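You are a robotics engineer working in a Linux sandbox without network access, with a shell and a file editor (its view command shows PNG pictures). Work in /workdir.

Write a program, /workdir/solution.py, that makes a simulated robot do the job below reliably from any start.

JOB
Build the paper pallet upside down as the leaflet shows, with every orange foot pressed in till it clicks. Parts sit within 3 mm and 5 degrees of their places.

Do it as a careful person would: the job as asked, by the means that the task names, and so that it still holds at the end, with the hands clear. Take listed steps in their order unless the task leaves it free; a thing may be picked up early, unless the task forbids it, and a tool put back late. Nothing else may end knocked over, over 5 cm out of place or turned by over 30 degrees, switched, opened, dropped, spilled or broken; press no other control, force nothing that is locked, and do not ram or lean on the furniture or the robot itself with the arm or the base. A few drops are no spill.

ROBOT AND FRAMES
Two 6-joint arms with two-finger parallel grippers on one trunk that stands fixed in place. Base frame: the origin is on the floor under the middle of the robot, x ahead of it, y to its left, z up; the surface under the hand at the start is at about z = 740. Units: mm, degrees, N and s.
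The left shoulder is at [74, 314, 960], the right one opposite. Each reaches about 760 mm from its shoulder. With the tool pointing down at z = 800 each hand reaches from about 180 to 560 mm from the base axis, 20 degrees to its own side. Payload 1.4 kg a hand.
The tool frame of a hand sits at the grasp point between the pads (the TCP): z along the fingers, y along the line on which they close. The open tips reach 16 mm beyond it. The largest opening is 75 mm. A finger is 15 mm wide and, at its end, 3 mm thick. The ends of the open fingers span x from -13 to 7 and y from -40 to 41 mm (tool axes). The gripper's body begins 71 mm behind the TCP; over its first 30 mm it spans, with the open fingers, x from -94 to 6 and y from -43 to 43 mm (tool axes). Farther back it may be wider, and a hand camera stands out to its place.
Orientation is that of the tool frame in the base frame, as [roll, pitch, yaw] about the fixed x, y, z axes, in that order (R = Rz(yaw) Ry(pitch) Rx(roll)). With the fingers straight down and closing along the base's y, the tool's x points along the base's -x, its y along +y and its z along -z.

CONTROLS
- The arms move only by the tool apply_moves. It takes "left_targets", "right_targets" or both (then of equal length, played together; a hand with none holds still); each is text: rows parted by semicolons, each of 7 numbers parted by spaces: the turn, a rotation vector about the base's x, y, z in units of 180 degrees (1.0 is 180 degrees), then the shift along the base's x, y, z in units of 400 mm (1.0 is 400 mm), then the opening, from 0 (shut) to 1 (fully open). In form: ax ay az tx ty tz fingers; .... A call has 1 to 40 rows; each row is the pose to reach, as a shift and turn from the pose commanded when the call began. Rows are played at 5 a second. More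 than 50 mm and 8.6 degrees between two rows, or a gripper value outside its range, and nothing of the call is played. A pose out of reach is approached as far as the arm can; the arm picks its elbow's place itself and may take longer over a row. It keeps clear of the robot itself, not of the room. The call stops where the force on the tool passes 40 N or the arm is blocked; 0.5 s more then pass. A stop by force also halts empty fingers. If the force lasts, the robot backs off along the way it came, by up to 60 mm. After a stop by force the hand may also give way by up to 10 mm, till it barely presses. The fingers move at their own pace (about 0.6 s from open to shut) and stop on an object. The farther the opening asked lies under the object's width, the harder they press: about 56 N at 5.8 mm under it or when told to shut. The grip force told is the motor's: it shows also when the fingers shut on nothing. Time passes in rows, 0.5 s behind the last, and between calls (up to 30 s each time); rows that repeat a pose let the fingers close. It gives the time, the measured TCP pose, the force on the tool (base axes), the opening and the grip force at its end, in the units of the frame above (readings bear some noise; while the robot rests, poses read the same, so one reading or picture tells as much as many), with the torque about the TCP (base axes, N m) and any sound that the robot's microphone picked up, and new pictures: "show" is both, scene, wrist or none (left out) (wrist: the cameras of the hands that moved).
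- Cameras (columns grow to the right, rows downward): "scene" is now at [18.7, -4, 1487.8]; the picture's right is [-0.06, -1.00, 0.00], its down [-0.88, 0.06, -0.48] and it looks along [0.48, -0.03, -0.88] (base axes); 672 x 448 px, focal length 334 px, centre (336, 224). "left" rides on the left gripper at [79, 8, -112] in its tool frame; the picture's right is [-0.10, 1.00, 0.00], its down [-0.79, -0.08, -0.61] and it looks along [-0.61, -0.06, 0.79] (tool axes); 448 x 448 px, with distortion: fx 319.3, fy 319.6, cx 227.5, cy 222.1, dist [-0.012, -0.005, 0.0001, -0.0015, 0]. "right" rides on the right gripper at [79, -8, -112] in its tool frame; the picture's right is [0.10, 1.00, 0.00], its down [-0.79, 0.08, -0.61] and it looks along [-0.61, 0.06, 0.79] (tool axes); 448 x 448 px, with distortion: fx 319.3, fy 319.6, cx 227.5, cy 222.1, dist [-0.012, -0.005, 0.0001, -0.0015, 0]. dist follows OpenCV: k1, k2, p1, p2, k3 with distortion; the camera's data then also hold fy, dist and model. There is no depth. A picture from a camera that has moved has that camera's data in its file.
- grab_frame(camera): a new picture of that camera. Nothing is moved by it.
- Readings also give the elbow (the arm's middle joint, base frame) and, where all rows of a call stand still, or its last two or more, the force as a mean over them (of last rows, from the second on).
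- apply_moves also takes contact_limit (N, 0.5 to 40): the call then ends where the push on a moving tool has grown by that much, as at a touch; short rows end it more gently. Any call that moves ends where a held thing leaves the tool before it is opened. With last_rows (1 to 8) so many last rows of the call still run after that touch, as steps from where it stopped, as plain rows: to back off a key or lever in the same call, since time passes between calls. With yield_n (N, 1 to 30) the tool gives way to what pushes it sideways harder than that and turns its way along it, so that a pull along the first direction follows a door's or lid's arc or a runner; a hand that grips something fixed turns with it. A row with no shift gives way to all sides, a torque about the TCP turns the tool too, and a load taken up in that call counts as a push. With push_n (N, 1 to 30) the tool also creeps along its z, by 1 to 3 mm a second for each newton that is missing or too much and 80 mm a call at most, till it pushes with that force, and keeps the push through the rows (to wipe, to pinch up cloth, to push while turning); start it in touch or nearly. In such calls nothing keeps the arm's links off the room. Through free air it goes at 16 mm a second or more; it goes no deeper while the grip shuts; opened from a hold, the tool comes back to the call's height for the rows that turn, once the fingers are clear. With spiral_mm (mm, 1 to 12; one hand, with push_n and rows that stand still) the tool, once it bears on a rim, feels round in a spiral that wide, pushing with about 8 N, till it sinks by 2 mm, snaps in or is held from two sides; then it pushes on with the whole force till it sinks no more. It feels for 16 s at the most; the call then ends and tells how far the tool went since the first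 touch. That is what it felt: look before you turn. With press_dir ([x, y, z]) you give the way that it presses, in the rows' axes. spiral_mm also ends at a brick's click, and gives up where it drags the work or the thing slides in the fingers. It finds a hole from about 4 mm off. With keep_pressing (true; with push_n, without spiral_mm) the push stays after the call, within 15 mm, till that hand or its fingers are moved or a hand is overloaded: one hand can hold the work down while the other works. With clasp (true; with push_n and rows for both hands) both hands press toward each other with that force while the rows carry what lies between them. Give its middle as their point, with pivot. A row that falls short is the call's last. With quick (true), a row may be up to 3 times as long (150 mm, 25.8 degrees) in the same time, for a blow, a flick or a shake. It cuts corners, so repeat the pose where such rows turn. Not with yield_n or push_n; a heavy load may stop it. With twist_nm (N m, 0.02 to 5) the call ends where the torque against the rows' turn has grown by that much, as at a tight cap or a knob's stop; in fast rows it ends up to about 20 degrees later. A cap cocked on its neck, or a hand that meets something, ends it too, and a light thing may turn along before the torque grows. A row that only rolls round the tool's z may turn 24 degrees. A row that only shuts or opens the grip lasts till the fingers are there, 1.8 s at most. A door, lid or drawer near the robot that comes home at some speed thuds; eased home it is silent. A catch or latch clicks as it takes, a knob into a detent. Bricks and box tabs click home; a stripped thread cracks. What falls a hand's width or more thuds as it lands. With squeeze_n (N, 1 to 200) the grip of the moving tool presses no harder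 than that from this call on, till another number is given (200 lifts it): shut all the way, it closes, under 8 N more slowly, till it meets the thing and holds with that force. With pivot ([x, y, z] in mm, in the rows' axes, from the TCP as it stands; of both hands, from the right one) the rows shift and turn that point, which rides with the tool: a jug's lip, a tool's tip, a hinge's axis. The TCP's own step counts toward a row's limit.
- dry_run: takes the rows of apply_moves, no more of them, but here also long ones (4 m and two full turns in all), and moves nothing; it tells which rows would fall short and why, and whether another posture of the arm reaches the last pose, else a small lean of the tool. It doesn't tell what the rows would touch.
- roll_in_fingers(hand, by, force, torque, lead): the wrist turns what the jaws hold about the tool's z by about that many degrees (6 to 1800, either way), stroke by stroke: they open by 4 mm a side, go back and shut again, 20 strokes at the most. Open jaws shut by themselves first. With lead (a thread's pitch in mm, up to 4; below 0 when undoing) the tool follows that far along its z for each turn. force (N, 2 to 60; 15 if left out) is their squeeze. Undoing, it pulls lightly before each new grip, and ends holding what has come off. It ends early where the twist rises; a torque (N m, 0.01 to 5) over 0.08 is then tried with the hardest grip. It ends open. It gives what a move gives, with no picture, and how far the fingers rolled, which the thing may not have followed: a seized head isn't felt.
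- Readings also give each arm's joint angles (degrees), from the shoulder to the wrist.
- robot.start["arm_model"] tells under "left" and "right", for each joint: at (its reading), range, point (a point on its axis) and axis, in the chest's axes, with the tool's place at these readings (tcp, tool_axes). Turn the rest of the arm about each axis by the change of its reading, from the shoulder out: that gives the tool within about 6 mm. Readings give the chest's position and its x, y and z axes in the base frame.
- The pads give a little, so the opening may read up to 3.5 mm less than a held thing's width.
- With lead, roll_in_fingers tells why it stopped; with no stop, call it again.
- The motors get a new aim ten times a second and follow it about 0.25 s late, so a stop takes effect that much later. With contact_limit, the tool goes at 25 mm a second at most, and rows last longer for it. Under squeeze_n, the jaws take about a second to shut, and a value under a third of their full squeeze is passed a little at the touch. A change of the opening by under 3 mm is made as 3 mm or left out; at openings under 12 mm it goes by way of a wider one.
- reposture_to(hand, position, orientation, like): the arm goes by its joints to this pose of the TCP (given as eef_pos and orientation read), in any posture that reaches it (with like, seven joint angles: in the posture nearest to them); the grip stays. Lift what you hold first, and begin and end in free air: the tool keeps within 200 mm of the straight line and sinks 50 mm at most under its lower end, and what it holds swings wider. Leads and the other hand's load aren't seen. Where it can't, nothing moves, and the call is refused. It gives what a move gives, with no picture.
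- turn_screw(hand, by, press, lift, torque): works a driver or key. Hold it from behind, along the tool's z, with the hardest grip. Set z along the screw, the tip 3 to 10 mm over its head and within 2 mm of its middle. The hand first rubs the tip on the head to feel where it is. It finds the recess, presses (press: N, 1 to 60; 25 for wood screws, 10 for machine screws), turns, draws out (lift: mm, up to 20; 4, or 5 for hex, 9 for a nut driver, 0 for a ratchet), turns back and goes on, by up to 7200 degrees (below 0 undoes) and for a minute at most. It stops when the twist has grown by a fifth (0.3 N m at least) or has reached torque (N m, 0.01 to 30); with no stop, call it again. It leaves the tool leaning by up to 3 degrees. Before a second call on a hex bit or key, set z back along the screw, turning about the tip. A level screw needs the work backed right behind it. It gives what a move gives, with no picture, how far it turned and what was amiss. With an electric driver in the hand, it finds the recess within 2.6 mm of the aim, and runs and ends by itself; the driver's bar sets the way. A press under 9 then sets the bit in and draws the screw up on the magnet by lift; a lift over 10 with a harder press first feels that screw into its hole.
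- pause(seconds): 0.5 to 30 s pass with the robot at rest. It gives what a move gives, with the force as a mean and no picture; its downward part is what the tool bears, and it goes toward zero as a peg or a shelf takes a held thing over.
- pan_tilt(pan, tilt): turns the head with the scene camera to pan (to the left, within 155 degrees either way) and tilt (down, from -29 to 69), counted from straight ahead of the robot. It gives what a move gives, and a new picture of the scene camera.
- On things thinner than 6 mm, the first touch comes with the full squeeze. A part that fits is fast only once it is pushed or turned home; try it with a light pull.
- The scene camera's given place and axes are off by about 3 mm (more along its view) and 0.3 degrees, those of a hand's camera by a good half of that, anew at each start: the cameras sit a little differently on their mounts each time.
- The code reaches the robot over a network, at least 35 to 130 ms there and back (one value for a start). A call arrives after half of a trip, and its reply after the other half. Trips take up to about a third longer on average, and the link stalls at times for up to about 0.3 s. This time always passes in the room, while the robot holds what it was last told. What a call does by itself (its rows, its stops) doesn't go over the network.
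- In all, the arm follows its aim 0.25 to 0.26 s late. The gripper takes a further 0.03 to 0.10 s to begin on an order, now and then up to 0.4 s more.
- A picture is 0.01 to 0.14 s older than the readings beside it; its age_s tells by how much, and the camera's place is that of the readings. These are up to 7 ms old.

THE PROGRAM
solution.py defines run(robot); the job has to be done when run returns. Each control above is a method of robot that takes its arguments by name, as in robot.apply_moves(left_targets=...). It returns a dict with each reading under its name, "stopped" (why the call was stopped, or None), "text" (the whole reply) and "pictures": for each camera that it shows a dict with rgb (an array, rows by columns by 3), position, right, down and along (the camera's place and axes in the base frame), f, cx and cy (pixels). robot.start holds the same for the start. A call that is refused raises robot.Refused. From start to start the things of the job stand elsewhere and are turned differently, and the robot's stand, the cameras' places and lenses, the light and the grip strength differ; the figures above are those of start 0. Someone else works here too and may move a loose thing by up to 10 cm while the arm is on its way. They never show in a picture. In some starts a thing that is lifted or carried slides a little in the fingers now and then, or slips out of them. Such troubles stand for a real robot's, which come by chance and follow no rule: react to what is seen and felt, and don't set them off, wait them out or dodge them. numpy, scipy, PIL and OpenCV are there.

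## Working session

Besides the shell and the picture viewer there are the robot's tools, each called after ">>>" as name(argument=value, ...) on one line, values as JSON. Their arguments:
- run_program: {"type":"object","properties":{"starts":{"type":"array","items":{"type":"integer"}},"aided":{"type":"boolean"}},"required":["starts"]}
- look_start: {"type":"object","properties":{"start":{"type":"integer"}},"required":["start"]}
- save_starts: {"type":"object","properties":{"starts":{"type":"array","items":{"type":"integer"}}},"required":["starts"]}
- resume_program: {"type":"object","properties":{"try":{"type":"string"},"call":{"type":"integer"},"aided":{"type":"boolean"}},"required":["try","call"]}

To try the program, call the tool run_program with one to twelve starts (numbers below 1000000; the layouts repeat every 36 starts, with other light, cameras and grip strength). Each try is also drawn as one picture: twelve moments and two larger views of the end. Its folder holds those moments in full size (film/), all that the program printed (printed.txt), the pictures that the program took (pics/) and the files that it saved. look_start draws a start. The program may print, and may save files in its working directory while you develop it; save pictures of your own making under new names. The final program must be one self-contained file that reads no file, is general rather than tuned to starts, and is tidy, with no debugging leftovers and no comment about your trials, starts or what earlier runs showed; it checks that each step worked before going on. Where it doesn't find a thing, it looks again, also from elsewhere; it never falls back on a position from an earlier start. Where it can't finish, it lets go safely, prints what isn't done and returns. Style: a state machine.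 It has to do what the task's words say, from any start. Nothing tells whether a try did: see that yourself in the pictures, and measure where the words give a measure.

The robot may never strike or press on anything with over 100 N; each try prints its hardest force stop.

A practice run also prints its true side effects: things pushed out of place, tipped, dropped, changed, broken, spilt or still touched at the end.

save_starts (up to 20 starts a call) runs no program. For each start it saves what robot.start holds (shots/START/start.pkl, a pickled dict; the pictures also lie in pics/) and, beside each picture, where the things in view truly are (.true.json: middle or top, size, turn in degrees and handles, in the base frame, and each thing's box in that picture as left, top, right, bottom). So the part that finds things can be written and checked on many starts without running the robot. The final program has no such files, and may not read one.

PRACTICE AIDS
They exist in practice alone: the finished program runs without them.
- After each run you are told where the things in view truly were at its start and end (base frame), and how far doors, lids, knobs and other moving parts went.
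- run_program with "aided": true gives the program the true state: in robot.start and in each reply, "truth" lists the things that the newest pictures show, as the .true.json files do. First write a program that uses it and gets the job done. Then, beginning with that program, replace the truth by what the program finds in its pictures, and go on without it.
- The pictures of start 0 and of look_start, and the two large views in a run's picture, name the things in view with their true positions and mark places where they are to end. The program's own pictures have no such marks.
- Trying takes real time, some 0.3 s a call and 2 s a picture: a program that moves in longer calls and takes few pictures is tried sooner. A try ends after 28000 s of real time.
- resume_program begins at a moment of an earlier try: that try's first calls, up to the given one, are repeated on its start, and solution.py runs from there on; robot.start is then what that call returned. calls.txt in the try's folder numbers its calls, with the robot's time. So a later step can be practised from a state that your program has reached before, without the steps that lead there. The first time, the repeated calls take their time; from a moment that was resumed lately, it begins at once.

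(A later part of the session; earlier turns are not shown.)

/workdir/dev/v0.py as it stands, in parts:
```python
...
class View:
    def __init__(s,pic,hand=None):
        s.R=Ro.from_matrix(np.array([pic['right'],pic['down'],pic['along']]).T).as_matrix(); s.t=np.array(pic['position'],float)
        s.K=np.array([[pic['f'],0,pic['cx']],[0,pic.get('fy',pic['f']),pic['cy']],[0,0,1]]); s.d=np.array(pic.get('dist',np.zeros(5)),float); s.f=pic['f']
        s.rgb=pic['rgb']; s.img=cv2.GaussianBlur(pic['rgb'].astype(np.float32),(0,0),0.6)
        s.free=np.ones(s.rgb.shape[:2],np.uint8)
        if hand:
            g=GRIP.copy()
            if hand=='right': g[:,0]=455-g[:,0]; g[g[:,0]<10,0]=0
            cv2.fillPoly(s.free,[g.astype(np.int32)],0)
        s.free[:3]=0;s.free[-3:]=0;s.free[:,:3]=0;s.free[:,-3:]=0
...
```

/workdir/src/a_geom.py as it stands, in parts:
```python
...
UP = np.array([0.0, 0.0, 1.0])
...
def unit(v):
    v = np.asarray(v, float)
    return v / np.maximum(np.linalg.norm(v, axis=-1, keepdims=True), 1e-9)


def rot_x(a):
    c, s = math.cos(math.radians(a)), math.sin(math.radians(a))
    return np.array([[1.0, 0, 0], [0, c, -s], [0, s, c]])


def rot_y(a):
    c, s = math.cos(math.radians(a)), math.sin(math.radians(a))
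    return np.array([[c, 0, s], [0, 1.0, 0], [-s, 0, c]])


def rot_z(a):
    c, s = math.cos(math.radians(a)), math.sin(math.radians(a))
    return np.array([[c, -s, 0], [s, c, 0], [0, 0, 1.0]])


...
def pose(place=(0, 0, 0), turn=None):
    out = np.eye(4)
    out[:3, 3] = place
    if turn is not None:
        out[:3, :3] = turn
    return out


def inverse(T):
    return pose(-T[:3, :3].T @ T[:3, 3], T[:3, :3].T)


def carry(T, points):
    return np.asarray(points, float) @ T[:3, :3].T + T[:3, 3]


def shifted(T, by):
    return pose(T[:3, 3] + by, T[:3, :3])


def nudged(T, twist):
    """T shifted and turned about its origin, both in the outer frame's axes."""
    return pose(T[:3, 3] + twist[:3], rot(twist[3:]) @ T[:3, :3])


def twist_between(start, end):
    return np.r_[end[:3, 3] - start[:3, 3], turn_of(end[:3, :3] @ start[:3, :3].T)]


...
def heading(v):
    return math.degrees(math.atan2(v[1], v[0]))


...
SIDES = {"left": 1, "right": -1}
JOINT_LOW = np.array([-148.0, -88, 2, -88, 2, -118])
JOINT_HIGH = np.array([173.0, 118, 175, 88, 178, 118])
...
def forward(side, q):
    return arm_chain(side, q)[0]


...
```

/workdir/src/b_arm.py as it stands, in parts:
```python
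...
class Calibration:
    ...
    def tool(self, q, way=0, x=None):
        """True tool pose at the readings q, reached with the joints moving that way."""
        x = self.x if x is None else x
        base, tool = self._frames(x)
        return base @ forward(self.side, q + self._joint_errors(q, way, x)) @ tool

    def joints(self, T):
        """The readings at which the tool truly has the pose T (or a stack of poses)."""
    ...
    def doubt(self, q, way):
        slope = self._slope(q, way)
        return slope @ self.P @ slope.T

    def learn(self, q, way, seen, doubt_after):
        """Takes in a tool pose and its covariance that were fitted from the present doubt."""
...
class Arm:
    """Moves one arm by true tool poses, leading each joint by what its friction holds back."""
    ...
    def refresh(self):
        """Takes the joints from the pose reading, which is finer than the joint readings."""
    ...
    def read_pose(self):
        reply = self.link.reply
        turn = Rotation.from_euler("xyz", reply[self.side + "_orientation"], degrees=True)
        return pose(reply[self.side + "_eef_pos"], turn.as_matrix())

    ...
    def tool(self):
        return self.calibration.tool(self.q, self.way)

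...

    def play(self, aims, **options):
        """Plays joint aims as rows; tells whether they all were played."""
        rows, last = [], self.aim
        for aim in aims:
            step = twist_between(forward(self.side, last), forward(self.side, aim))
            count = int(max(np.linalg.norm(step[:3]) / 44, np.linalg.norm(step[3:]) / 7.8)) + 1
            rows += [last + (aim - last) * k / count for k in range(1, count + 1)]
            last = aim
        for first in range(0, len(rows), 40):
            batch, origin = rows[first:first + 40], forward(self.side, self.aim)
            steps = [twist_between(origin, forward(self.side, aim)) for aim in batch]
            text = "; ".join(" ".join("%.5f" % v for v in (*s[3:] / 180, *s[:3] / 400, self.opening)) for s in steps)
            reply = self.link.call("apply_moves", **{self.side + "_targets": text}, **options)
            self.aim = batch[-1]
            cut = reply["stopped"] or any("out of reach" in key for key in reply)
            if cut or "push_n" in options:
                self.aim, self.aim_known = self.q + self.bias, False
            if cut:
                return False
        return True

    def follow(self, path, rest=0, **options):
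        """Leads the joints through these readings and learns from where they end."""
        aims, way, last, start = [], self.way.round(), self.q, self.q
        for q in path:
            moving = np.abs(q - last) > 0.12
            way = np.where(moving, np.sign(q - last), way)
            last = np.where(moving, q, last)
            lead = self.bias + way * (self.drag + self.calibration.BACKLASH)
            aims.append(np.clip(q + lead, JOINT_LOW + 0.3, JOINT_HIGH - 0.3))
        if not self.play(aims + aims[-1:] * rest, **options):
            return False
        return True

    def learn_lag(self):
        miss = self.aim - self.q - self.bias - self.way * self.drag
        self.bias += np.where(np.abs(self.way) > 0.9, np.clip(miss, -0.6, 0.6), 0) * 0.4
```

```bash
cd /workdir; cat > src/c_parts.py <<'E'


# ------------------------------------------------------------------- parts
# Each part's frame lies in its middle. Solids are (half sizes, centre height, round).

TABLE = 740.0
CORE_RADIUS, CORE_BORE, CORE_HALF = 22.0, 18.0, 30.0
SHAFT_RADIUS, FLANGE_RADIUS, FOOT_HALF, FLANGE_UNDER = 17.0, 24.0, 41.0, 29.0
DECK_HALF, RUNNER_HALF = np.array([200.0, 150, 10]), np.array([150.0, 29, 8])
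COLUMNS, HOLE_OUT = (-160.0, 0.0, 160.0), 110.0
RECESS_DEPTH, RECESS_RADIUS, DISC_RADIUS = 10.0, 23.0, 16.3
RUNNER_HOLE, RUNNER_WEB = 18.0, 8.0

SOLIDS = {
    "deck": [(DECK_HALF, 0.0, False)],
    "runner": [(RUNNER_HALF, 0.0, False)],
    "core": [(np.array([CORE_RADIUS, CORE_RADIUS, CORE_HALF]), 0.0, True)],
    "foot": [(np.array([SHAFT_RADIUS, SHAFT_RADIUS, 35.0]), -6.0, True),
             (np.array([FLANGE_RADIUS, FLANGE_RADIUS, 6.0]), 35.0, True)],
}

# Kinds of edge, by what tells their inner side from their outer side.
WARM, BRIGHT, DISC, ORANGE, PALE, TUBE = range(6)


def circle(centre, radius, count, kind, inward=False):
    angle = (np.arange(count) + 0.5) * 2 * np.pi / count
    out = np.c_[np.cos(angle), np.sin(angle), np.zeros(count)]
    return np.c_[centre + radius * out, np.cross(UP, out), -out if inward else out, np.full(count, kind)]


def segment(start, end, outward, spacing, kind):
    start, end = np.asarray(start, float), np.asarray(end, float)
    count = max(2, int(np.linalg.norm(end - start) / spacing))
    along = (np.arange(count)[:, None] + 0.5) / count
    return np.c_[start + (end - start) * along, np.tile(np.r_[unit(end - start), unit(outward), kind], (count, 1))]


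def rays_hit(solids, eye, points, grow=0.0, reach=1.0):
    """Which rays from the eye meet the solids within `reach` times the way to their point."""
    way = points - eye
    way = np.where(np.abs(way) < 1e-6, 1e-6, way)
    hit = np.zeros(len(points), bool)
    for half, height, is_round in solids:
        origin = eye - [0, 0, height]
        a, b = (-half - grow - origin) / way, (half + grow - origin) / way
        near, far = np.minimum(a, b).max(axis=1), np.maximum(a, b).min(axis=1)
        if is_round:
            square = (way[:, :2] ** 2).sum(axis=1)
            middle = -(way[:, :2] @ origin[:2]) / square
            room = middle ** 2 - (origin[:2] @ origin[:2] - (half[0] + grow) ** 2) / square
            span = np.sqrt(np.maximum(room, 0))
            near, far = np.maximum(near, middle - span), np.minimum(far, middle + span)
        hit |= (near < far) & (far > 0) & (near < reach)
    return hit


class Part:
    """A thing on the table: its kind, its pose and the solids that it fills."""

    def __init__(self, kind, at, solids=None):
        self.kind, self.at = kind, at
        self.solids = solids or SOLIDS[kind]

    def moved(self, at):
        return Part(self.kind, at, self.solids)

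    @property
    def place(self):
        return self.at[:3, 3]

    @property
    def axis(self):
        return self.at[:3, 2]

    def distance(self, points):
        """Signed distance of points from the part's surface."""
        local = (points - self.place) @ self.at[:3, :3]
        best = np.inf
        for half, height, is_round in self.solids:
            gap = np.abs(local - [0, 0, height]) - half
            if is_round:
                gap = np.stack([np.hypot(local[..., 0], local[..., 1]) - half[0], gap[..., 2]], axis=-1)
            best = np.minimum(best, np.linalg.norm(np.maximum(gap, 0), axis=-1) + np.minimum(gap.max(axis=-1), 0))
        return best

    def hides(self, eye, points, grow=1.5, reach=1.0):
        back = inverse(self.at)
        return rays_hit(self.solids, carry(back, eye), carry(back, points), grow, reach)

    def edges(self, eye):
        """Points, directions, outward normals and kinds of the edges seen from the eye."""
        local_eye = carry(inverse(self.at), eye)
        rows = getattr(self, "_%s_edges" % self.kind)(local_eye)
        turn = self.at[:3, :3].T
        points, along = carry(self.at, rows[:, :3]), rows[:, 3:6] @ turn
        normal = unit(np.cross(points - eye, along))
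        normal *= np.where((normal * (rows[:, 6:9] @ turn)).sum(axis=1) < 0, -1, 1)[:, None]
        return points, along, normal, rows[:, 9].astype(int)

    @staticmethod
    def _board_edges(half, eye, spacing, free_kind):
        rows = []
        for out in np.array([[1.0, 0, 0], [-1, 0, 0], [0, 1, 0], [0, -1, 0]]):
            middle, run = (out + UP) * half, np.cross(UP, out) * (half - 3)
            wall_seen = (eye - middle) @ out > 0.1 * abs(eye[2])
            rows.append(segment(middle - run, middle + run, out, spacing, BRIGHT if wall_seen else free_kind))
        return rows

    def _deck_edges(self, eye):
        rows = self._board_edges(DECK_HALF, eye, 10, WARM)
        for hole in [np.array([x, y, DECK_HALF[2]]) for x in COLUMNS for y in (-HOLE_OUT, HOLE_OUT)]:
            disc = circle(hole - RECESS_DEPTH * UP, DISC_RADIUS, 24, DISC, inward=True)
            at_mouth = disc[:, :3] + (eye - disc[:, :3]) * RECESS_DEPTH / (eye[2] - disc[0, 2])
            rows.append(disc[np.linalg.norm(at_mouth - hole, axis=1) < RECESS_RADIUS - 1.5])
        return np.vstack(rows)

    def _runner_edges(self, eye):
        rows = self._board_edges(RUNNER_HALF, eye, 6, PALE)
        for x in (-HOLE_OUT, HOLE_OUT):
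            rim = circle(np.array([x, 0, RUNNER_HALF[2]]), RUNNER_HOLE + 1, 24, PALE, inward=True)
            rows.append(rim)
        return np.vstack(rows)

    def _outline(self, eye, rims, tubes, kind):
        """The outline of a round part with these rims (height, radius) and walls (from, to, radius)."""
        rows = [circle(height * UP, radius, 32, kind) for height, radius in rims]
        away = max(np.hypot(eye[0], eye[1]), 1e-6)
        for low, high, radius in tubes:
            if away > radius + 1:
                for sense in (-1, 1):
                    out = rot_z(heading(eye) + sense * math.degrees(math.acos(radius / away)))[:, 0]
                    rows.append(segment(radius * out + low * UP, radius * out + high * UP, out, 4, kind))
        rows = np.vstack(rows)
        normal = unit(np.cross(rows[:, :3] - eye, rows[:, 3:6]))
        normal *= np.sign((normal * (rows[:, :3] - np.clip(rows[:, 2:3], -25, 35) * UP)).sum(axis=1))[:, None]
        rows[:, 6:9] = normal
        return rows[~rays_hit(self.solids, eye, rows[:, :3] + 1.4 * normal, reach=np.inf)]

    def _core_edges(self, eye):
        rows = [self._outline(eye, [(-CORE_HALF, CORE_RADIUS), (CORE_HALF, CORE_RADIUS)],
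                              [(-CORE_HALF, CORE_HALF, CORE_RADIUS)], TUBE)]
        if abs(eye[2]) - CORE_HALF > 0.3 * np.hypot(eye[0], eye[1]):
            rows.append(circle(np.sign(eye[2]) * CORE_HALF * UP, CORE_BORE, 28, BRIGHT, inward=True))
        return np.vstack(rows)

    def _foot_edges(self, eye):
        rims = [(-FOOT_HALF, SHAFT_RADIUS - 1.5), (FLANGE_UNDER, FLANGE_RADIUS), (FOOT_HALF - 1, FLANGE_RADIUS - 0.3)]
        tubes = [(-FOOT_HALF + 4, FLANGE_UNDER, SHAFT_RADIUS), (FLANGE_UNDER, FOOT_HALF - 1, FLANGE_RADIUS)]
        return self._outline(eye, rims, tubes, ORANGE)
E
cat > src/d_view.py <<'E'


# ---------------------------------------------------------------- pictures

class View:
    """A picture with its camera's lens and pose, and its colours made independent of brightness."""

    def __init__(self, picture):
        axes = np.array([picture["right"], picture["down"], picture["along"]], float).T
        self.camera = pose(picture["position"], Rotation.from_matrix(axes).as_matrix())
        self.focus = float(picture["f"])
        self.lens = np.array([[self.focus, 0, picture["cx"]], [0, picture.get("fy", self.focus), picture["cy"]], [0, 0, 1]])
        self.bend = np.array(picture.get("dist", np.zeros(5)), float)
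        self.rgb = cv2.GaussianBlur(np.asarray(picture["rgb"], np.float32), (0, 0), 0.6)
        self.free = np.zeros(self.rgb.shape[:2], np.uint8)
        self.free[2:-2, 2:-2] = 1
        log = np.log(self.rgb + 6)
        self.warmth = log[..., 0] - log[..., 2]
        self.redness = log[..., 0] - log[..., 1]
        self.light = log[..., 1]

    @property
    def eye(self):
        return self.camera[:3, 3]

    def pixels(self, points):
        local = (points - self.eye) @ self.camera[:3, :3]
        depth = np.maximum(local[..., 2], 1)
        x, y = np.clip(local[..., 0] / depth, -2, 2), np.clip(local[..., 1] / depth, -2, 2)
        k1, k2, p1, p2, k3 = self.bend
        r = x * x + y * y
        scale = 1 + r * (k1 + r * (k2 + r * k3))
        bent = np.stack([x * scale + 2 * p1 * x * y + p2 * (r + 2 * x * x),
                         y * scale + 2 * p2 * x * y + p1 * (r + 2 * y * y)], axis=-1)
        return bent * np.diag(self.lens)[:2] + self.lens[:2, 2]

    def rays(self, pixels):
        flat = cv2.undistortPoints(np.asarray(pixels, float).reshape(-1, 1, 2), self.lens, self.bend)[:, 0]
        return unit(np.c_[flat, np.ones(len(flat))]) @ self.camera[:3, :3].T

    def on_level(self, pixels, height):
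        rays = self.rays(pixels)
        return self.eye + rays * ((height - self.eye[2]) / np.minimum(rays[:, 2], -0.05))[:, None]

    @staticmethod
    def sample(plane, pixels, mode=cv2.INTER_LINEAR):
        grid = np.ascontiguousarray(pixels if pixels.ndim == 3 else pixels[None], np.float32)
        values = cv2.remap(plane, grid, None, mode)
        return values if pixels.ndim == 3 else values[0]

    def sees(self, pixels):
        return self.sample(self.free, pixels, cv2.INTER_NEAREST) > 0

    def edge_offsets(self, points, normals, kinds, reach):
        """Seeks each edge across its run. Gives which were found, and how far outward they lie, in pixels."""
        at = self.pixels(points)
        out = unit(self.pixels(points + 0.1 * normals) - at)
        steps = np.arange(-reach - 2.5, reach + 2.6, 0.5)
        line = at[:, None] + out[:, None] * steps[:, None]
        beside = np.c_[-out[:, 1], out[:, 0]][:, None]
        profile = sum(self.sample(self.rgb, line + k * beside) for k in (-1, 0, 1)) / 3
        free = self.sees(line)
        inner = (profile[:, :-10] + profile[:, 1:-9] + profile[:, 2:-8] + profile[:, 3:-7]) / 4
        outer = (profile[:, 7:-3] + profile[:, 8:-2] + profile[:, 9:-1] + profile[:, 10:]) / 4
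        score = edge_scores(np.log(inner + 6), np.log(outer + 6), kinds) * (free[:, :-10] & free[:, 10:])
        best = (score * (1 - 0.4 * (steps[5:-5] / reach) ** 2)).argmax(axis=1)
        each = np.arange(len(points))
        slope = ((profile[:, :-2] - profile[:, 2:]) * (inner - outer)[each, best][:, None]).sum(axis=2)
        near = best[:, None] + 4 + np.arange(-3, 4)
        weight = np.maximum(slope[each[:, None], near], 0) ** 2 + 1e-9
        offset = (weight * steps[1:-1][near]).sum(axis=1) / weight.sum(axis=1)
        found = self.rays(at + out * offset[:, None])
        return score[each, best] > 0.12, self.focus * (found * normals).sum(axis=1)


def ramp(value, low, high):
    return np.clip((value - low) / (high - low), 0, 1)


def edge_scores(inner, outer, kinds):
    """How well the step between two log colours suits each kind of edge."""
    step = inner - outer
    warmer, redder, brighter = step[..., 0] - step[..., 2], step[..., 0] - step[..., 1], step[..., 1]
    warmth, redness = inner[..., 0] - inner[..., 2], inner[..., 0] - inner[..., 1]
    card = ramp(warmth, 0.1, 0.3) * ramp(redness, 0.62, 0.5)
    choices = {
        WARM: card * (0.8 * warmer + 0.3 * step[..., 0]),
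        BRIGHT: card * brighter,
        DISC: card * warmer,
        ORANGE: ramp(redness, 0.35, 0.5) * 1.5 * redder,
        PALE: card * (0.8 * brighter + 0.25 * step[..., 0]),
        TUBE: card * np.maximum(warmer, 0.6 * np.abs(brighter) + np.abs(redder)),
    }
    return np.choose(kinds[:, None], [choices[kind] for kind in range(6)])


class Freedom:
    """A way in which parts may lie off their assumed poses: twists about a centre, scaled to one sigma."""

    def __init__(self, parts, centre, twists):
        self.parts, self.centre, self.twists = parts, np.array(centre, float), np.array(twists, float).reshape(-1, 6).T

    @classmethod
    def level(cls, parts, shift, turn, lift=0.0, tilt=0.0):
        spread = np.diag([shift, shift, lift, tilt, tilt, turn])
        return cls(parts, parts[0].place, spread[np.diag(spread) > 0])

    def motion(self, amounts):
        return nudged(pose(self.centre), self.twists @ amounts) @ pose(-self.centre)

    def velocities(self, points):
        turns = np.radians(self.twists[3:].T)
        return self.twists[:3].T + np.cross(turns, (points - self.centre)[:, None])


class Fit:
    """Fits the edges of parts to a picture. A freedom whose parts are None belongs to the camera."""

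    EDGE_NOISE = 0.8

    def __init__(self, view, parts, freedoms, screens=()):
        self.view, self.parts, self.freedoms, self.screens = view, parts, freedoms, list(screens)
        self.first_camera = view.camera.copy()
        self.first_poses = [part.at.copy() for part in parts]
        ends = np.cumsum([0] + [f.twists.shape[1] for f in freedoms])
        self.spans = [slice(a, b) for a, b in zip(ends, ends[1:])]
        self.amounts = np.zeros(ends[-1])
        self.doubt = np.eye(ends[-1])
        self.shown, self.matched = np.zeros(len(parts)), np.zeros(len(parts))

    def apply(self, amounts):
        self.amounts = amounts
        self.view.camera = self.first_camera
        for part, at in zip(self.parts, self.first_poses):
            part.at = at
        for freedom, span in list(zip(self.freedoms, self.spans))[::-1]:
            motion = freedom.motion(amounts[span])
            if freedom.parts is None:
                self.view.camera = motion @ self.view.camera
            for part in freedom.parts or ():
                part.at = motion @ part.at

    def undo(self):
        self.apply(np.zeros(len(self.amounts)))

    def visible_edges(self):
        """Edge points in sight with their normals, kinds, parts' numbers and velocities per freedom."""
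        eye, found = self.view.eye, []
        for number, part in enumerate(self.parts):
            points, _, normals, kinds = part.edges(eye)
            keep = self.view.sees(self.view.pixels(points)) if len(points) else np.zeros(0, bool)
            if not keep.any():
                continue
            points, normals, kinds = points[keep], normals[keep], kinds[keep]
            keep = np.ones(len(points), bool)
            for other in self.parts + self.screens:
                if other is not part:
                    alike = other.kind == part.kind and part.kind != "runner"
                    keep &= ~other.hides(eye, points, -0.5 if other.kind == "deck" else 1.5, np.inf if alike else 0.985)
            speeds = np.zeros((len(points), len(self.amounts), 3))
            for freedom, span in zip(self.freedoms, self.spans):
                if freedom.parts is None:
                    speeds[:, span] = -freedom.velocities(points)
                elif part in freedom.parts:
                    speeds[:, span] = freedom.velocities(points)
            found.append([a[keep] for a in (points, normals, kinds, np.full(len(points), number), speeds)])
        if sum(len(f[0]) for f in found) < 6:
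            return None
        return [np.concatenate(column) for column in zip(*found)]

    def search(self, blur=3.0, rounds=6):
        """Finds the rough match from far off, by the colours on either side of the edges."""
        view, random = self.view, np.random.default_rng(0)
        planes = np.dstack([ramp(view.warmth, 0.15, 0.45) * ramp(view.redness, 0.62, 0.5), ramp(view.redness, 0.45, 0.6),
                            0.7 * view.light]).astype(np.float32)
        weights = {WARM: (1, 0, 0.2), BRIGHT: (0.3, 0, 0.8), DISC: (1, 0, 0), ORANGE: (0, 1, 0),
                   PALE: (0.5, 0, 0.8), TUBE: (1, 0, 0)}
        weights = np.array([weights[kind] for kind in range(6)], np.float32)
        best = self.amounts[None] + random.normal(size=(900, len(self.amounts)))
        best[0] = self.amounts
        for round_ in range(rounds):
            edges = self.visible_edges()
            if edges is None:
                return self
            points, normals, kinds, _, speeds = edges
            width = max(1.0, blur * 0.8 ** round_)
            soft = cv2.GaussianBlur(planes, (0, 0), width * 0.7)
            out = unit(view.pixels(points + 0.1 * normals) - view.pixels(points)) * (width + 0.5)
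            at = view.pixels(points + np.tensordot(best - self.amounts, speeds, (1, 1)))
            step = ((view.sample(soft, at - out) - view.sample(soft, at + out)) * weights[kinds]).sum(axis=2)
            score = (np.clip(step, -0.3, 0.7) * (view.sees(at - out) & view.sees(at + out))).sum(axis=1)
            best = best[np.argsort(0.25 * (best ** 2).sum(axis=1) - score)[:16]]
            self.apply(best[0])
            picks = random.integers(0, 16, (3, 250))
            best = np.vstack([best, best[picks[0]] + 0.6 * (best[picks[1]] - best[picks[2]])
                              + random.normal(size=(250, len(self.amounts))) * 0.25 * 0.6 ** round_])
        return self

    def refine(self, reaches=(6, 4, 3, 2, 2)):
        """Robust least squares on the edges found within these numbers of pixels."""
        prior = np.eye(len(self.amounts))
        for reach in reaches:
            edges = self.visible_edges()
            if edges is None:
                self.shown[:], self.matched[:], self.doubt = 0, 0, prior
                break
            points, normals, kinds, owners, speeds = edges
            found, offsets = self.view.edge_offsets(points, normals, kinds, reach)
            scale = self.view.focus / np.linalg.norm(points - self.view.eye, axis=1)
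            slopes = (speeds * normals[:, None]).sum(axis=2) * scale[:, None]
            step = np.zeros(len(self.amounts))
            for width in (reach, reach * 0.6, reach * 0.4, max(reach * 0.3, 1.0)):
                weight = found / (1 + ((offsets - slopes @ step) / width) ** 2) ** 2 / self.EDGE_NOISE ** 2
                self.doubt = np.linalg.inv(slopes.T @ (slopes * weight[:, None]) + prior)
                step = self.doubt @ (slopes.T @ (weight * offsets) - self.amounts)
            self.apply(self.amounts + step)
            good = found & (np.abs(offsets - slopes @ step) < 1.0)
            self.shown = np.bincount(owners, minlength=len(self.parts))
            self.matched = np.bincount(owners, good, len(self.parts))
            self.debug = (points, normals, kinds, owners, found, offsets - slopes @ step)
        return self

    def share(self, part):
        """The share of the part's visible edges that were matched."""
        number = self.parts.index(part)
        return self.matched[number] / max(self.shown[number], 8)

    def count(self, part):
        return self.matched[self.parts.index(part)]

    def covariance(self, freedom):
        span = self.spans[self.freedoms.index(freedom)]
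        return freedom.twists @ self.doubt[span, span] @ freedom.twists.T
E
python3 - <<'E'
s=open('/workdir/src/b_arm.py').read()
i=s.index('    def follow(self')
s=s[:i]+'''    def follow(self, path, rest=0, **options):
        """Leads the joints through these angles, each by its friction in the way that it goes."""
        play = self.calibration.BACKLASH
        aims, last, way = [], self.q - play * self.way, self.way * 0.6
        for q in path:
            moving = np.abs(q - last) > 0.08
            way, last = np.where(moving, np.sign(q - last), way), np.where(moving, q, last)
            aims.append(np.clip(last + self.bias + way * (self.drag + play), JOINT_LOW + 0.3, JOINT_HIGH - 0.3))
        return self.play(aims + aims[-1:] * rest, **options) and (way, last + way * play)

    def learn_lag(self, way, wanted):
        """Learns from where the joints came to rest in free air."""
        if not self.aim_known:
            self.aim, self.aim_known = self.q + self.bias + way * self.drag, True
            return
        miss = np.where(np.abs(way) == 1, np.clip(wanted - self.q, -1, 1), 0)
        self.bias += 0.5 * miss
        self.drag = np.clip(self.drag + 0.15 * way * miss, 0.15, 2.2)

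    def line(self, goal, step=12.0, start=None):
        """Joint angles along the straight way to a tool pose, or None if it is out of reach."""
        start = self.tool if start is None else start
        twist = twist_between(start, goal)
        count = int(max(np.linalg.norm(twist[:3]) / step, np.linalg.norm(twist[3:]) / step * 4)) + 1
        path = self.calibration.joints(np.array([nudged(start, twist * k / count) for k in range(1, count + 1)]))
        return None if np.isnan(path).any() else list(path)

    def glide(self, goal, step=12.0, rest=1, **options):
        """Goes straight to a tool pose through free air."""
        path = self.line(goal, step)
        done = path and self.follow(path, rest, **options)
        if done and rest:
            self.learn_lag(*done)
        return bool(done)

    def settle(self, goal, point=(0, 0, 0), within=0.8, tries=4):
        """Corrects till a point that rides with the tool is where the goal pose has it."""
        for _ in range(tries):
            if np.linalg.norm(carry(goal, point) - carry(self.tool, point)) < within:
                return True
            if not self.glide(goal):
                return False
        return np.linalg.norm(carry(goal, point) - carry(self.tool, point)) < within

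    def swing_to(self, q):
        done = self.follow([q], rest=3)
        if done:
            self.learn_lag(*done)
        return bool(done)

    def grip(self, opening, rows=1, **options):
        self.opening = min(1.0, opening / 75.0)
        return self.play([self.aim] * rows, **options)
'''
open('/workdir/src/b_arm.py','w').write(s)
E
cat > dev/x0.py <<'E'

import pickle,time
np.set_printoptions(precision=2,suppress=True,linewidth=160)
DOWN=np.diag([-1.,1,-1]); PARK=np.array([-75,0,95,85,90,-30.])
GRIP=np.array([(0,448),(0,322),(85,240),(132,178),(152,178),(160,205),(157,360),(222,358),(230,320),(314,315),(300,195),(304,162),(320,162),(360,205),(448,265),(448,448)])
LOG=open('log.txt','w')
def say(*a): print(*a,file=LOG,flush=True)
class Link:
    def __init__(s,robot):
        s.robot=robot; s.reply=robot.start; s.arms={}; s.n=0; s.pics=[]; s.log=[]
        for h in SIDES: s.arms[h]=Arm(s,h)
        s.base=set(robot.start)
    def call(s,name,**kw):
        r=getattr(s.robot,name)(**kw); s.n+=1
        s.log.append((name,kw,{k:v for k,v in r.items() if k!='pictures'}))
        ex={k:v for k,v in r.items() if k not in s.base and 'allow' not in k}
        ex={k:v for k,v in ex.items() if 'mean force' not in k}
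        if r['stopped'] or ex: say('   call',s.n,name,{k:v for k,v in kw.items() if 'targets' not in k},r['stopped'],ex)
        if 'left_eef_pos' in r:
            s.reply=r
            for a in s.arms.values(): a.refresh()
        return r
    def shot(s,cam,tag):
        r=s.call('grab_frame',camera=cam); a=s.arms.get(cam)
        s.pics.append(dict(tag=tag,cam=cam,pic=r['pictures'][cam],truth=r.get('truth'),n=s.n,tool=a and a.tool,read=a and a.read_pose(),width=a and a.width))
        s.truth=r.get('truth'); return r['pictures'][cam]
    def save(s): pickle.dump((s.pics,s.log),open('pics.pkl','wb'))
def wrist(link,a,tag):
    v=View(link.shot(a.side,tag)); mount=inverse(a.read_pose())@v.camera; v.camera=a.tool@mount
    g=GRIP.copy()
    if a.side=='right': g[:,0]=455-g[:,0]; g[g[:,0]<10,0]=0
    cv2.fillPoly(v.free,[g.astype(np.int32)],0)
    return v,mount
def look(link,a,parts,free,tag,screens=()):
    v,mount=wrist(link,a,tag); cam=Freedom(None,a.tool[:3,3],np.linalg.cholesky(a.calibration.doubt(a.q,a.way)).T); T0=a.tool
    f=Fit(v,parts,[cam]+free,screens).search().refine()
    say('look',tag,f.shown,f.matched,twist_between(T0,v.camera@inverse(mount)))
    if f.share(parts[0])>.5: a.calibration.learn(a.q,a.way,v.camera@inverse(mount),f.covariance(cam))
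    return f
def from_truth(T):
    out=[]
    for t in T:
        k=t['name'][7:]
        if k=='deck': out.append(Part(k,pose(t['centre'],rot_z(t['yaw']))))
        if k=='runner': out.append(Part(k,pose(t['centre'],rot_z(t['yaw']+90))))
        if k in('core','foot'): out.append(Part(k,pose(t['centre'],rot_z(t['yaw'])@rot_x(-t['tilt']))))
    return out
def begin(robot,hands=SIDES):
    link=Link(robot)
    for a in link.arms.values(): a.aim_known=True; a.swing_to(PARK)
    link.call('pan_tilt',pan=0,tilt=58); link.shot('scene','start'); W=from_truth(link.truth); deck=[p for p in W if p.kind=='deck'][0]
    for h in hands:
        a=link.arms[h]; s=SIDES[h]
        for d,yaw,pit in(((-100,s*80,220),-20*s,0),((-50,s*150,190),-70*s,10),((-40,s*60,150),10*s,0)):
            a.swing_to(a.calibration.joints(pose(deck.place+d,rot_z(yaw)@rot_y(pit)@DOWN))); look(link,a,[deck],[],'cal')
        if len(hands)>1: a.swing_to(PARK)
    return link,W,deck
def near(W,kind,xy): return min([p for p in W if p.kind==kind],key=lambda p:np.linalg.norm(p.place[:2]-xy))
def tell(link,tag,kind,xy,cam='left'):
    link.shot(cam,tag); T=[t for t in link.truth if t['name']=='pallet '+kind]
    t=min(T,key=lambda t:np.linalg.norm(np.array(t['centre'][:2])-xy[:2])) if T else None
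    a=link.arms[cam]; say(tag,t and (t['centre'],t['yaw'],t['tilt']),'tool',a.tool[:3,3],'w',a.width,'F',a.force,link.reply[cam+'_grasp_force'],'t',link.reply['time'])
E
cat > dev/e3.py <<'E'
def run(robot):
    link,W,deck=begin(robot,['left']); a=link.arms['left']
    try:
        for o in (60,44,34,20,0,75):
            a.grip(o,4); link.shot('left','open%d'%o); say('open',o,a.width)
        foot=near(W,'foot',(411,313)); say(foot.axis)
        a.swing_to(a.calibration.joints(pose(foot.place+[0,0,130],DOWN)))
        fits=[]
        v,m=wrist(link,a,'foot')
        for sg in (1,-1):
            foot.at=pose(foot.place,rot_z(-89)@rot_x(84*sg)); v.camera=a.tool@m; p=foot.moved(foot.at)
            f=Fit(v,[p],[Freedom.level([p],6,5)]).search().refine(); say(sg,f.shown,f.matched,p.place,p.axis); fits.append((f.share(p),sg,p))
        foot=max(fits)[2]
        look(link,a,[foot],[Freedom.level([foot],6,5)],'foot')
        R=rot_z(heading(foot.axis)+(180 if foot.axis[0]<0 else 0))@DOWN; G=pose(foot.place+foot.axis*35,R)
        for sq in (1,2,4):
            a.glide(shifted(G,[0,0,50])); look(link,a,[foot],[Freedom.level([foot],6,5)],'foot2')
            G=pose(foot.place+foot.axis*35+[0,0,0],R)
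            a.glide(shifted(G,[0,0,2])); say('miss',twist_between(a.tool,G)); a.settle(shifted(G,[0,0,2])); say('miss',twist_between(a.tool,G))
            a.grip(0,8,squeeze_n=sq); tell(link,'gripped','foot',foot.place)
            a.glide(shifted(G,[0,0,40])); tell(link,'lift40','foot',foot.place)
            a.glide(shifted(G,[0,0,100])); tell(link,'lift100','foot',foot.place)
            link.call('pause',seconds=2); tell(link,'wait','foot',foot.place)
            a.glide(pose(G[:3,3]+[0,0,100],rot_y(-30)@R)); tell(link,'pitch','foot',foot.place)
            link.call('pause',seconds=2); tell(link,'wait','foot',foot.place)
            a.grip(0,8,squeeze_n=30); tell(link,'firm','foot',foot.place)
            a.glide(shifted(G,[0,0,100])); tell(link,'back','foot',foot.place)
            a.grip(0,8,squeeze_n=1); tell(link,'loose','foot',foot.place)
            link.call('pause',seconds=2); tell(link,'wait','foot',foot.place)
            break
    finally: link.save()
E
cat src/a_geom.py src/b_arm.py src/c_parts.py src/d_view.py dev/x0.py dev/e3.py > solution.py
```

```text
(no output)
```

>>> run_program(starts=[6], aided=true)

```text
start 6: the program crashed; ended at 6 s after 5 calls; force stops 0; side effects: none; picture: runs/006_start6/film.png
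truly, at the start (base frame, mm): pallet deck middle [395.0, -41.0, 750.0], turned -88.0 degrees; pallet core middle [275.0, 246.0, 770.0], turned -22.0 degrees; pallet core middle [332.0, 405.0, 770.0], turned -172.0 degrees; pallet core middle [342.0, 514.0, 770.0], turned 121.0 degrees; pallet core middle [594.0, 46.0, 770.0], turned 95.0 degrees; pallet core middle [446.0, 451.0, 770.0], turned -96.0 degrees; pallet core middle [542.0, 434.0, 770.0], turned 37.0 degrees; pallet runner middle [413.0, -300.0, 748.0], turned -89.0 degrees; pallet runner middle [450.0, -422.0, 748.0], turned -90.0 degrees; pallet runner middle [384.0, -558.0, 748.0], turned 102.0 degrees; pallet foot middle [369.0, 208.0, 761.0], turned -103.0 degrees; pallet foot middle [508.0, 307.0, 761.0], turned -144.0 degrees; pallet foot middle [411.0, 313.0, 761.0], turned -89.0 degrees; pallet foot middle [256.0, 364.0, 761.0], turned 21.0 degrees; pallet foot middle [604.0, 260.0, 761.0], turned 134.0 degrees; pallet foot middle [638.0, 387.0, 761.0], turned -58.0 degrees
truly, at the end (base frame, mm): pallet deck middle [395.0, -41.0, 750.0], turned -88.0 degrees; pallet core middle [275.0, 246.0, 770.0], turned -22.0 degrees; pallet core middle [332.0, 405.0, 770.0], turned -172.0 degrees; pallet core middle [342.0, 514.0, 770.0], turned 121.0 degrees; pallet core middle [594.0, 46.0, 770.0], turned 95.0 degrees; pallet core middle [446.0, 451.0, 770.0], turned -96.0 degrees; pallet core middle [542.0, 434.0, 770.0], turned 37.0 degrees; pallet runner middle [413.0, -300.0, 748.0], turned -89.0 degrees; pallet runner middle [450.0, -422.0, 748.0], turned -90.0 degrees; pallet runner middle [384.0, -558.0, 748.0], turned 102.0 degrees; pallet foot middle [369.0, 208.0, 761.0], turned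 -103.0 degrees; pallet foot middle [508.0, 307.0, 761.0], turned -144.0 degrees; pallet foot middle [411.0, 313.0, 761.0], turned -89.0 degrees; pallet foot middle [256.0, 364.0, 761.0], turned 21.0 degrees; pallet foot middle [604.0, 260.0, 761.0], turned 134.0 degrees; pallet foot middle [638.0, 387.0, 761.0], turned -58.0 degrees
Traceback (most recent call last):
  File "solution.py", line 771, in run
    link,W,deck=begin(robot,['left']); a=link.arms['left']
                ~~~~~^^^^^^^^^^^^^^^^
  File "solution.py", line 762, in begin
    a.swing_to(a.calibration.joints(pose(deck.place+d,rot_z(yaw)@rot_y(pit)@DOWN))); look(link,a,[deck],[],'cal')
    ~~~~~~~~~~^^^^^^^^^^^^^^^^^^^^^^^^^^^^^^^^^^^^^^^^^^^^^^^^^^^^^^^^^^^^^^^^^^^^^
  File "solution.py", line 317, in swing_to
    done = self.follow([q], rest=3)
  File "solution.py", line 280, in follow
    return self.play(aims + aims[-1:] * rest, **options) and (way, last + way * play)
           ~~~~~~~~~^^^^^^^^^^^^^^^^^^^^^^^^^^^^^^^^^^^^
  File "solution.py", line 263, in play
    reply = self.link.call("apply_moves", **{self.side + "_targets": text}, **options)
  File "solution.py", line 721, in call
    r=getattr(s.robot,name)(**kw); s.n+=1
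Refused: row 6 steps farther than a row can; nothing moved
```

```bash
cd /workdir; d=$(ls -d runs/* | tail -1); cat $d/log.txt
```

```text
   call 4 grab_frame {'camera': 'scene'} None {'taken': ''}
```

```bash
cd /workdir; python3 - <<'E'
s=open('/workdir/src/b_arm.py').read()
a=s.index("        rows, last = [], self.aim\n"); b=s.index("        for first in range(0, len(rows), 40):")
s=s[:a]+'''        rows = [row for last, aim in zip([self.aim] + list(aims), aims) for row in self._rows_between(last, aim)]
'''+s[b:]
s=s.replace('''    def play(self, aims''','''    def _rows_between(self, last, aim):
        count = 1
        while True:
            rows = [last + (aim - last) * k / count for k in range(count + 1)]
            poses = [forward(self.side, row) for row in rows]
            steps = np.array([twist_between(a, b) for a, b in zip(poses, poses[1:])])
            excess = max(np.linalg.norm(steps[:, :3], axis=1).max() / 48, np.linalg.norm(steps[:, 3:], axis=1).max() / 8.4)
            if excess <= 1:
                return rows[1:]
            count = max(count + 1, int(count * excess))

    def play(self, aims''')
open('/workdir/src/b_arm.py','w').write(s)
E
sed -i "s/if 'mean force' not in k}/if 'mean force' not in k and k!='taken'}/" dev/x0.py
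cat src/a_geom.py src/b_arm.py src/c_parts.py src/d_view.py dev/x0.py dev/e3.py > solution.py
```

```text
(no output)
```

>>> run_program(starts=[6], aided=true)

```text
start 6: the program ran to its end; ended at 61 s after 50 calls; force stops 0; side effects: pp foot2 is still touched; picture: runs/007_start6/film.png
truly, at the start (base frame, mm): pallet deck middle [395.0, -41.0, 750.0], turned -88.0 degrees; pallet core middle [275.0, 246.0, 770.0], turned -22.0 degrees; pallet core middle [332.0, 405.0, 770.0], turned -172.0 degrees; pallet core middle [342.0, 514.0, 770.0], turned 121.0 degrees; pallet core middle [594.0, 46.0, 770.0], turned 95.0 degrees; pallet core middle [446.0, 451.0, 770.0], turned -96.0 degrees; pallet core middle [542.0, 434.0, 770.0], turned 37.0 degrees; pallet runner middle [413.0, -300.0, 748.0], turned -89.0 degrees; pallet runner middle [450.0, -422.0, 748.0], turned -90.0 degrees; pallet runner middle [384.0, -558.0, 748.0], turned 102.0 degrees; pallet foot middle [369.0, 208.0, 761.0], turned -103.0 degrees; pallet foot middle [508.0, 307.0, 761.0], turned -144.0 degrees; pallet foot middle [411.0, 313.0, 761.0], turned -89.0 degrees; pallet foot middle [256.0, 364.0, 761.0], turned 21.0 degrees; pallet foot middle [604.0, 260.0, 761.0], turned 134.0 degrees; pallet foot middle [638.0, 387.0, 761.0], turned -58.0 degrees
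truly, at the end (base frame, mm): pallet deck middle [395.0, -41.0, 750.0], turned -88.0 degrees; pallet core middle [275.0, 246.0, 770.0], turned -22.0 degrees; pallet core middle [332.0, 405.0, 770.0], turned -172.0 degrees; pallet core middle [342.0, 514.0, 770.0], turned 121.0 degrees; pallet core middle [594.0, 46.0, 770.0], turned 95.0 degrees; pallet core middle [446.0, 451.0, 770.0], turned -96.0 degrees; pallet core middle [542.0, 434.0, 770.0], turned 37.0 degrees; pallet runner middle [413.0, -300.0, 748.0], turned -89.0 degrees; pallet runner middle [450.0, -422.0, 748.0], turned -90.0 degrees; pallet runner middle [384.0, -558.0, 748.0], turned 102.0 degrees; pallet foot middle [369.0, 208.0, 761.0], turned -103.0 degrees; pallet foot middle [508.0, 307.0, 761.0], turned -144.0 degrees; pallet foot middle [415.0, 316.0, 859.0], turned -85.0 degrees; pallet foot middle [256.0, 364.0, 761.0], turned 21.0 degrees; pallet foot middle [604.0, 260.0, 761.0], turned 134.0 degrees; pallet foot middle [638.0, 387.0, 761.0], turned -58.0 degrees
```

```bash
cd /workdir; d=$(ls -d runs/* | tail -1); cat $d/log.txt; cat > dev/sheet.py <<'E'
import sys,pickle,cv2,numpy as np
P,_=pickle.load(open(sys.argv[1]+'/pics.pkl','rb'))
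a,b=int(sys.argv[2]),int(sys.argv[3]); sc=float(sys.argv[4]) if len(sys.argv)>4 else .75
ims=[]
for i,p in list(enumerate(P))[a:b]:
    im=p['pic']['rgb'][:,:,::-1]
    if p['cam']=='scene': im=cv2.resize(im[20:320,170:470],(448,448))
    im=cv2.resize(im,None,fx=sc,fy=sc,interpolation=cv2.INTER_AREA).copy(); cv2.putText(im,f"{i} {p['tag']}",(4,im.shape[0]-8),0,.55,(0,255,255),1); ims.append(im)
n=int(1700/ims[0].shape[1])
while len(ims)%n: ims.append(ims[0]*0)
cv2.imwrite('/workdir/dev/a.png',np.vstack([np.hstack(ims[i:i+n]) for i in range(0,len(ims),n)]))
E
python3 dev/sheet.py $d 4 24
```

```text
look cal [168] [165.] [-0.95 -4.7  -2.24  0.15 -2.44  0.26]
look cal [104] [103.] [ 1.46 -2.2   0.01 -0.27 -0.21  0.12]
look cal [76] [76.] [ 1.52  2.47 -0.59  0.03 -0.04  0.08]
open 60 59.9
open 44 44.0
open 34 34.0
open 20 20.0
open 0 0.0
open 75 74.8
[0.99 0.02 0.1 ]
1 [77] [75.] [411.83 314.24 761.  ] [-0.95  0.3   0.1 ]
-1 [93] [32.] [408.46 317.16 761.  ] [ 0.98 -0.14  0.1 ]
look foot [77] [75.] [ 0.39  0.1   0.63 -0.08 -0.33 -0.01]
look foot2 [72] [70.] [ 0.53  0.01 -0.04 -0.12 -0.36 -0.01]
miss [ 0.15  0.87 -2.62  0.23 -0.    0.19]
miss [ 0.55  0.23 -1.52 -0.05 -0.09 -0.07]
gripped ([412.0, 313.0, 761.0], -85.0, 84) tool [381.66 324.86 767.7 ] w 47.5 F [ 1.5  0.5 -0.1] 3.8 t 39.7
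lift40 ([412.0, 313.0, 797.0], -85.0, 84) tool [381.48 324.56 803.86] w 47.5 F [ 0.1  0.7 -2.8] 3.9 t 41.3
lift100 ([410.0, 313.0, 860.0], -86.0, 84) tool [378.21 324.75 866.86] w 47.5 F [-0.2  0.1 -2.5] 3.7 t 43.3
wait ([410.0, 313.0, 861.0], -85.0, 84) tool [378.21 324.73 867.24] w 47.5 F [-0.7  0.5 -2. ] 4.0 t 46.0
pitch ([411.0, 314.0, 874.0], -148.0, 112) tool [380.43 324.96 864.64] w 47.5 F [ 3.7 -0.6 -0.5] 4.2 t 48.8
wait ([411.0, 314.0, 874.0], -148.0, 112) tool [381.28 325.27 864.85] w 47.5 F [ 2.  -0.2 -0.4] 4.0 t 51.4
firm ([412.0, 314.0, 874.0], -149.0, 112) tool [381.62 325.19 864.68] w 46.7 F [ 3.5 -1.4  0.3] 25.3 t 53.6
back ([415.0, 316.0, 859.0], -85.0, 84) tool [383.64 326.96 865.47] w 46.7 F [-4.9 -0.3 -1.2] 25.5 t 56.4
loose ([415.0, 316.0, 859.0], -84.0, 84) tool [382.97 326.71 865.87] w 47.2 F [-3.6  0.5 -0.8] 6.2 t 58.7
wait ([415.0, 316.0, 859.0], -85.0, 84) tool [383.17 326.6  865.97] w 47.2 F [-2.8  0.6  0.5] 6.2 t 61.3
```

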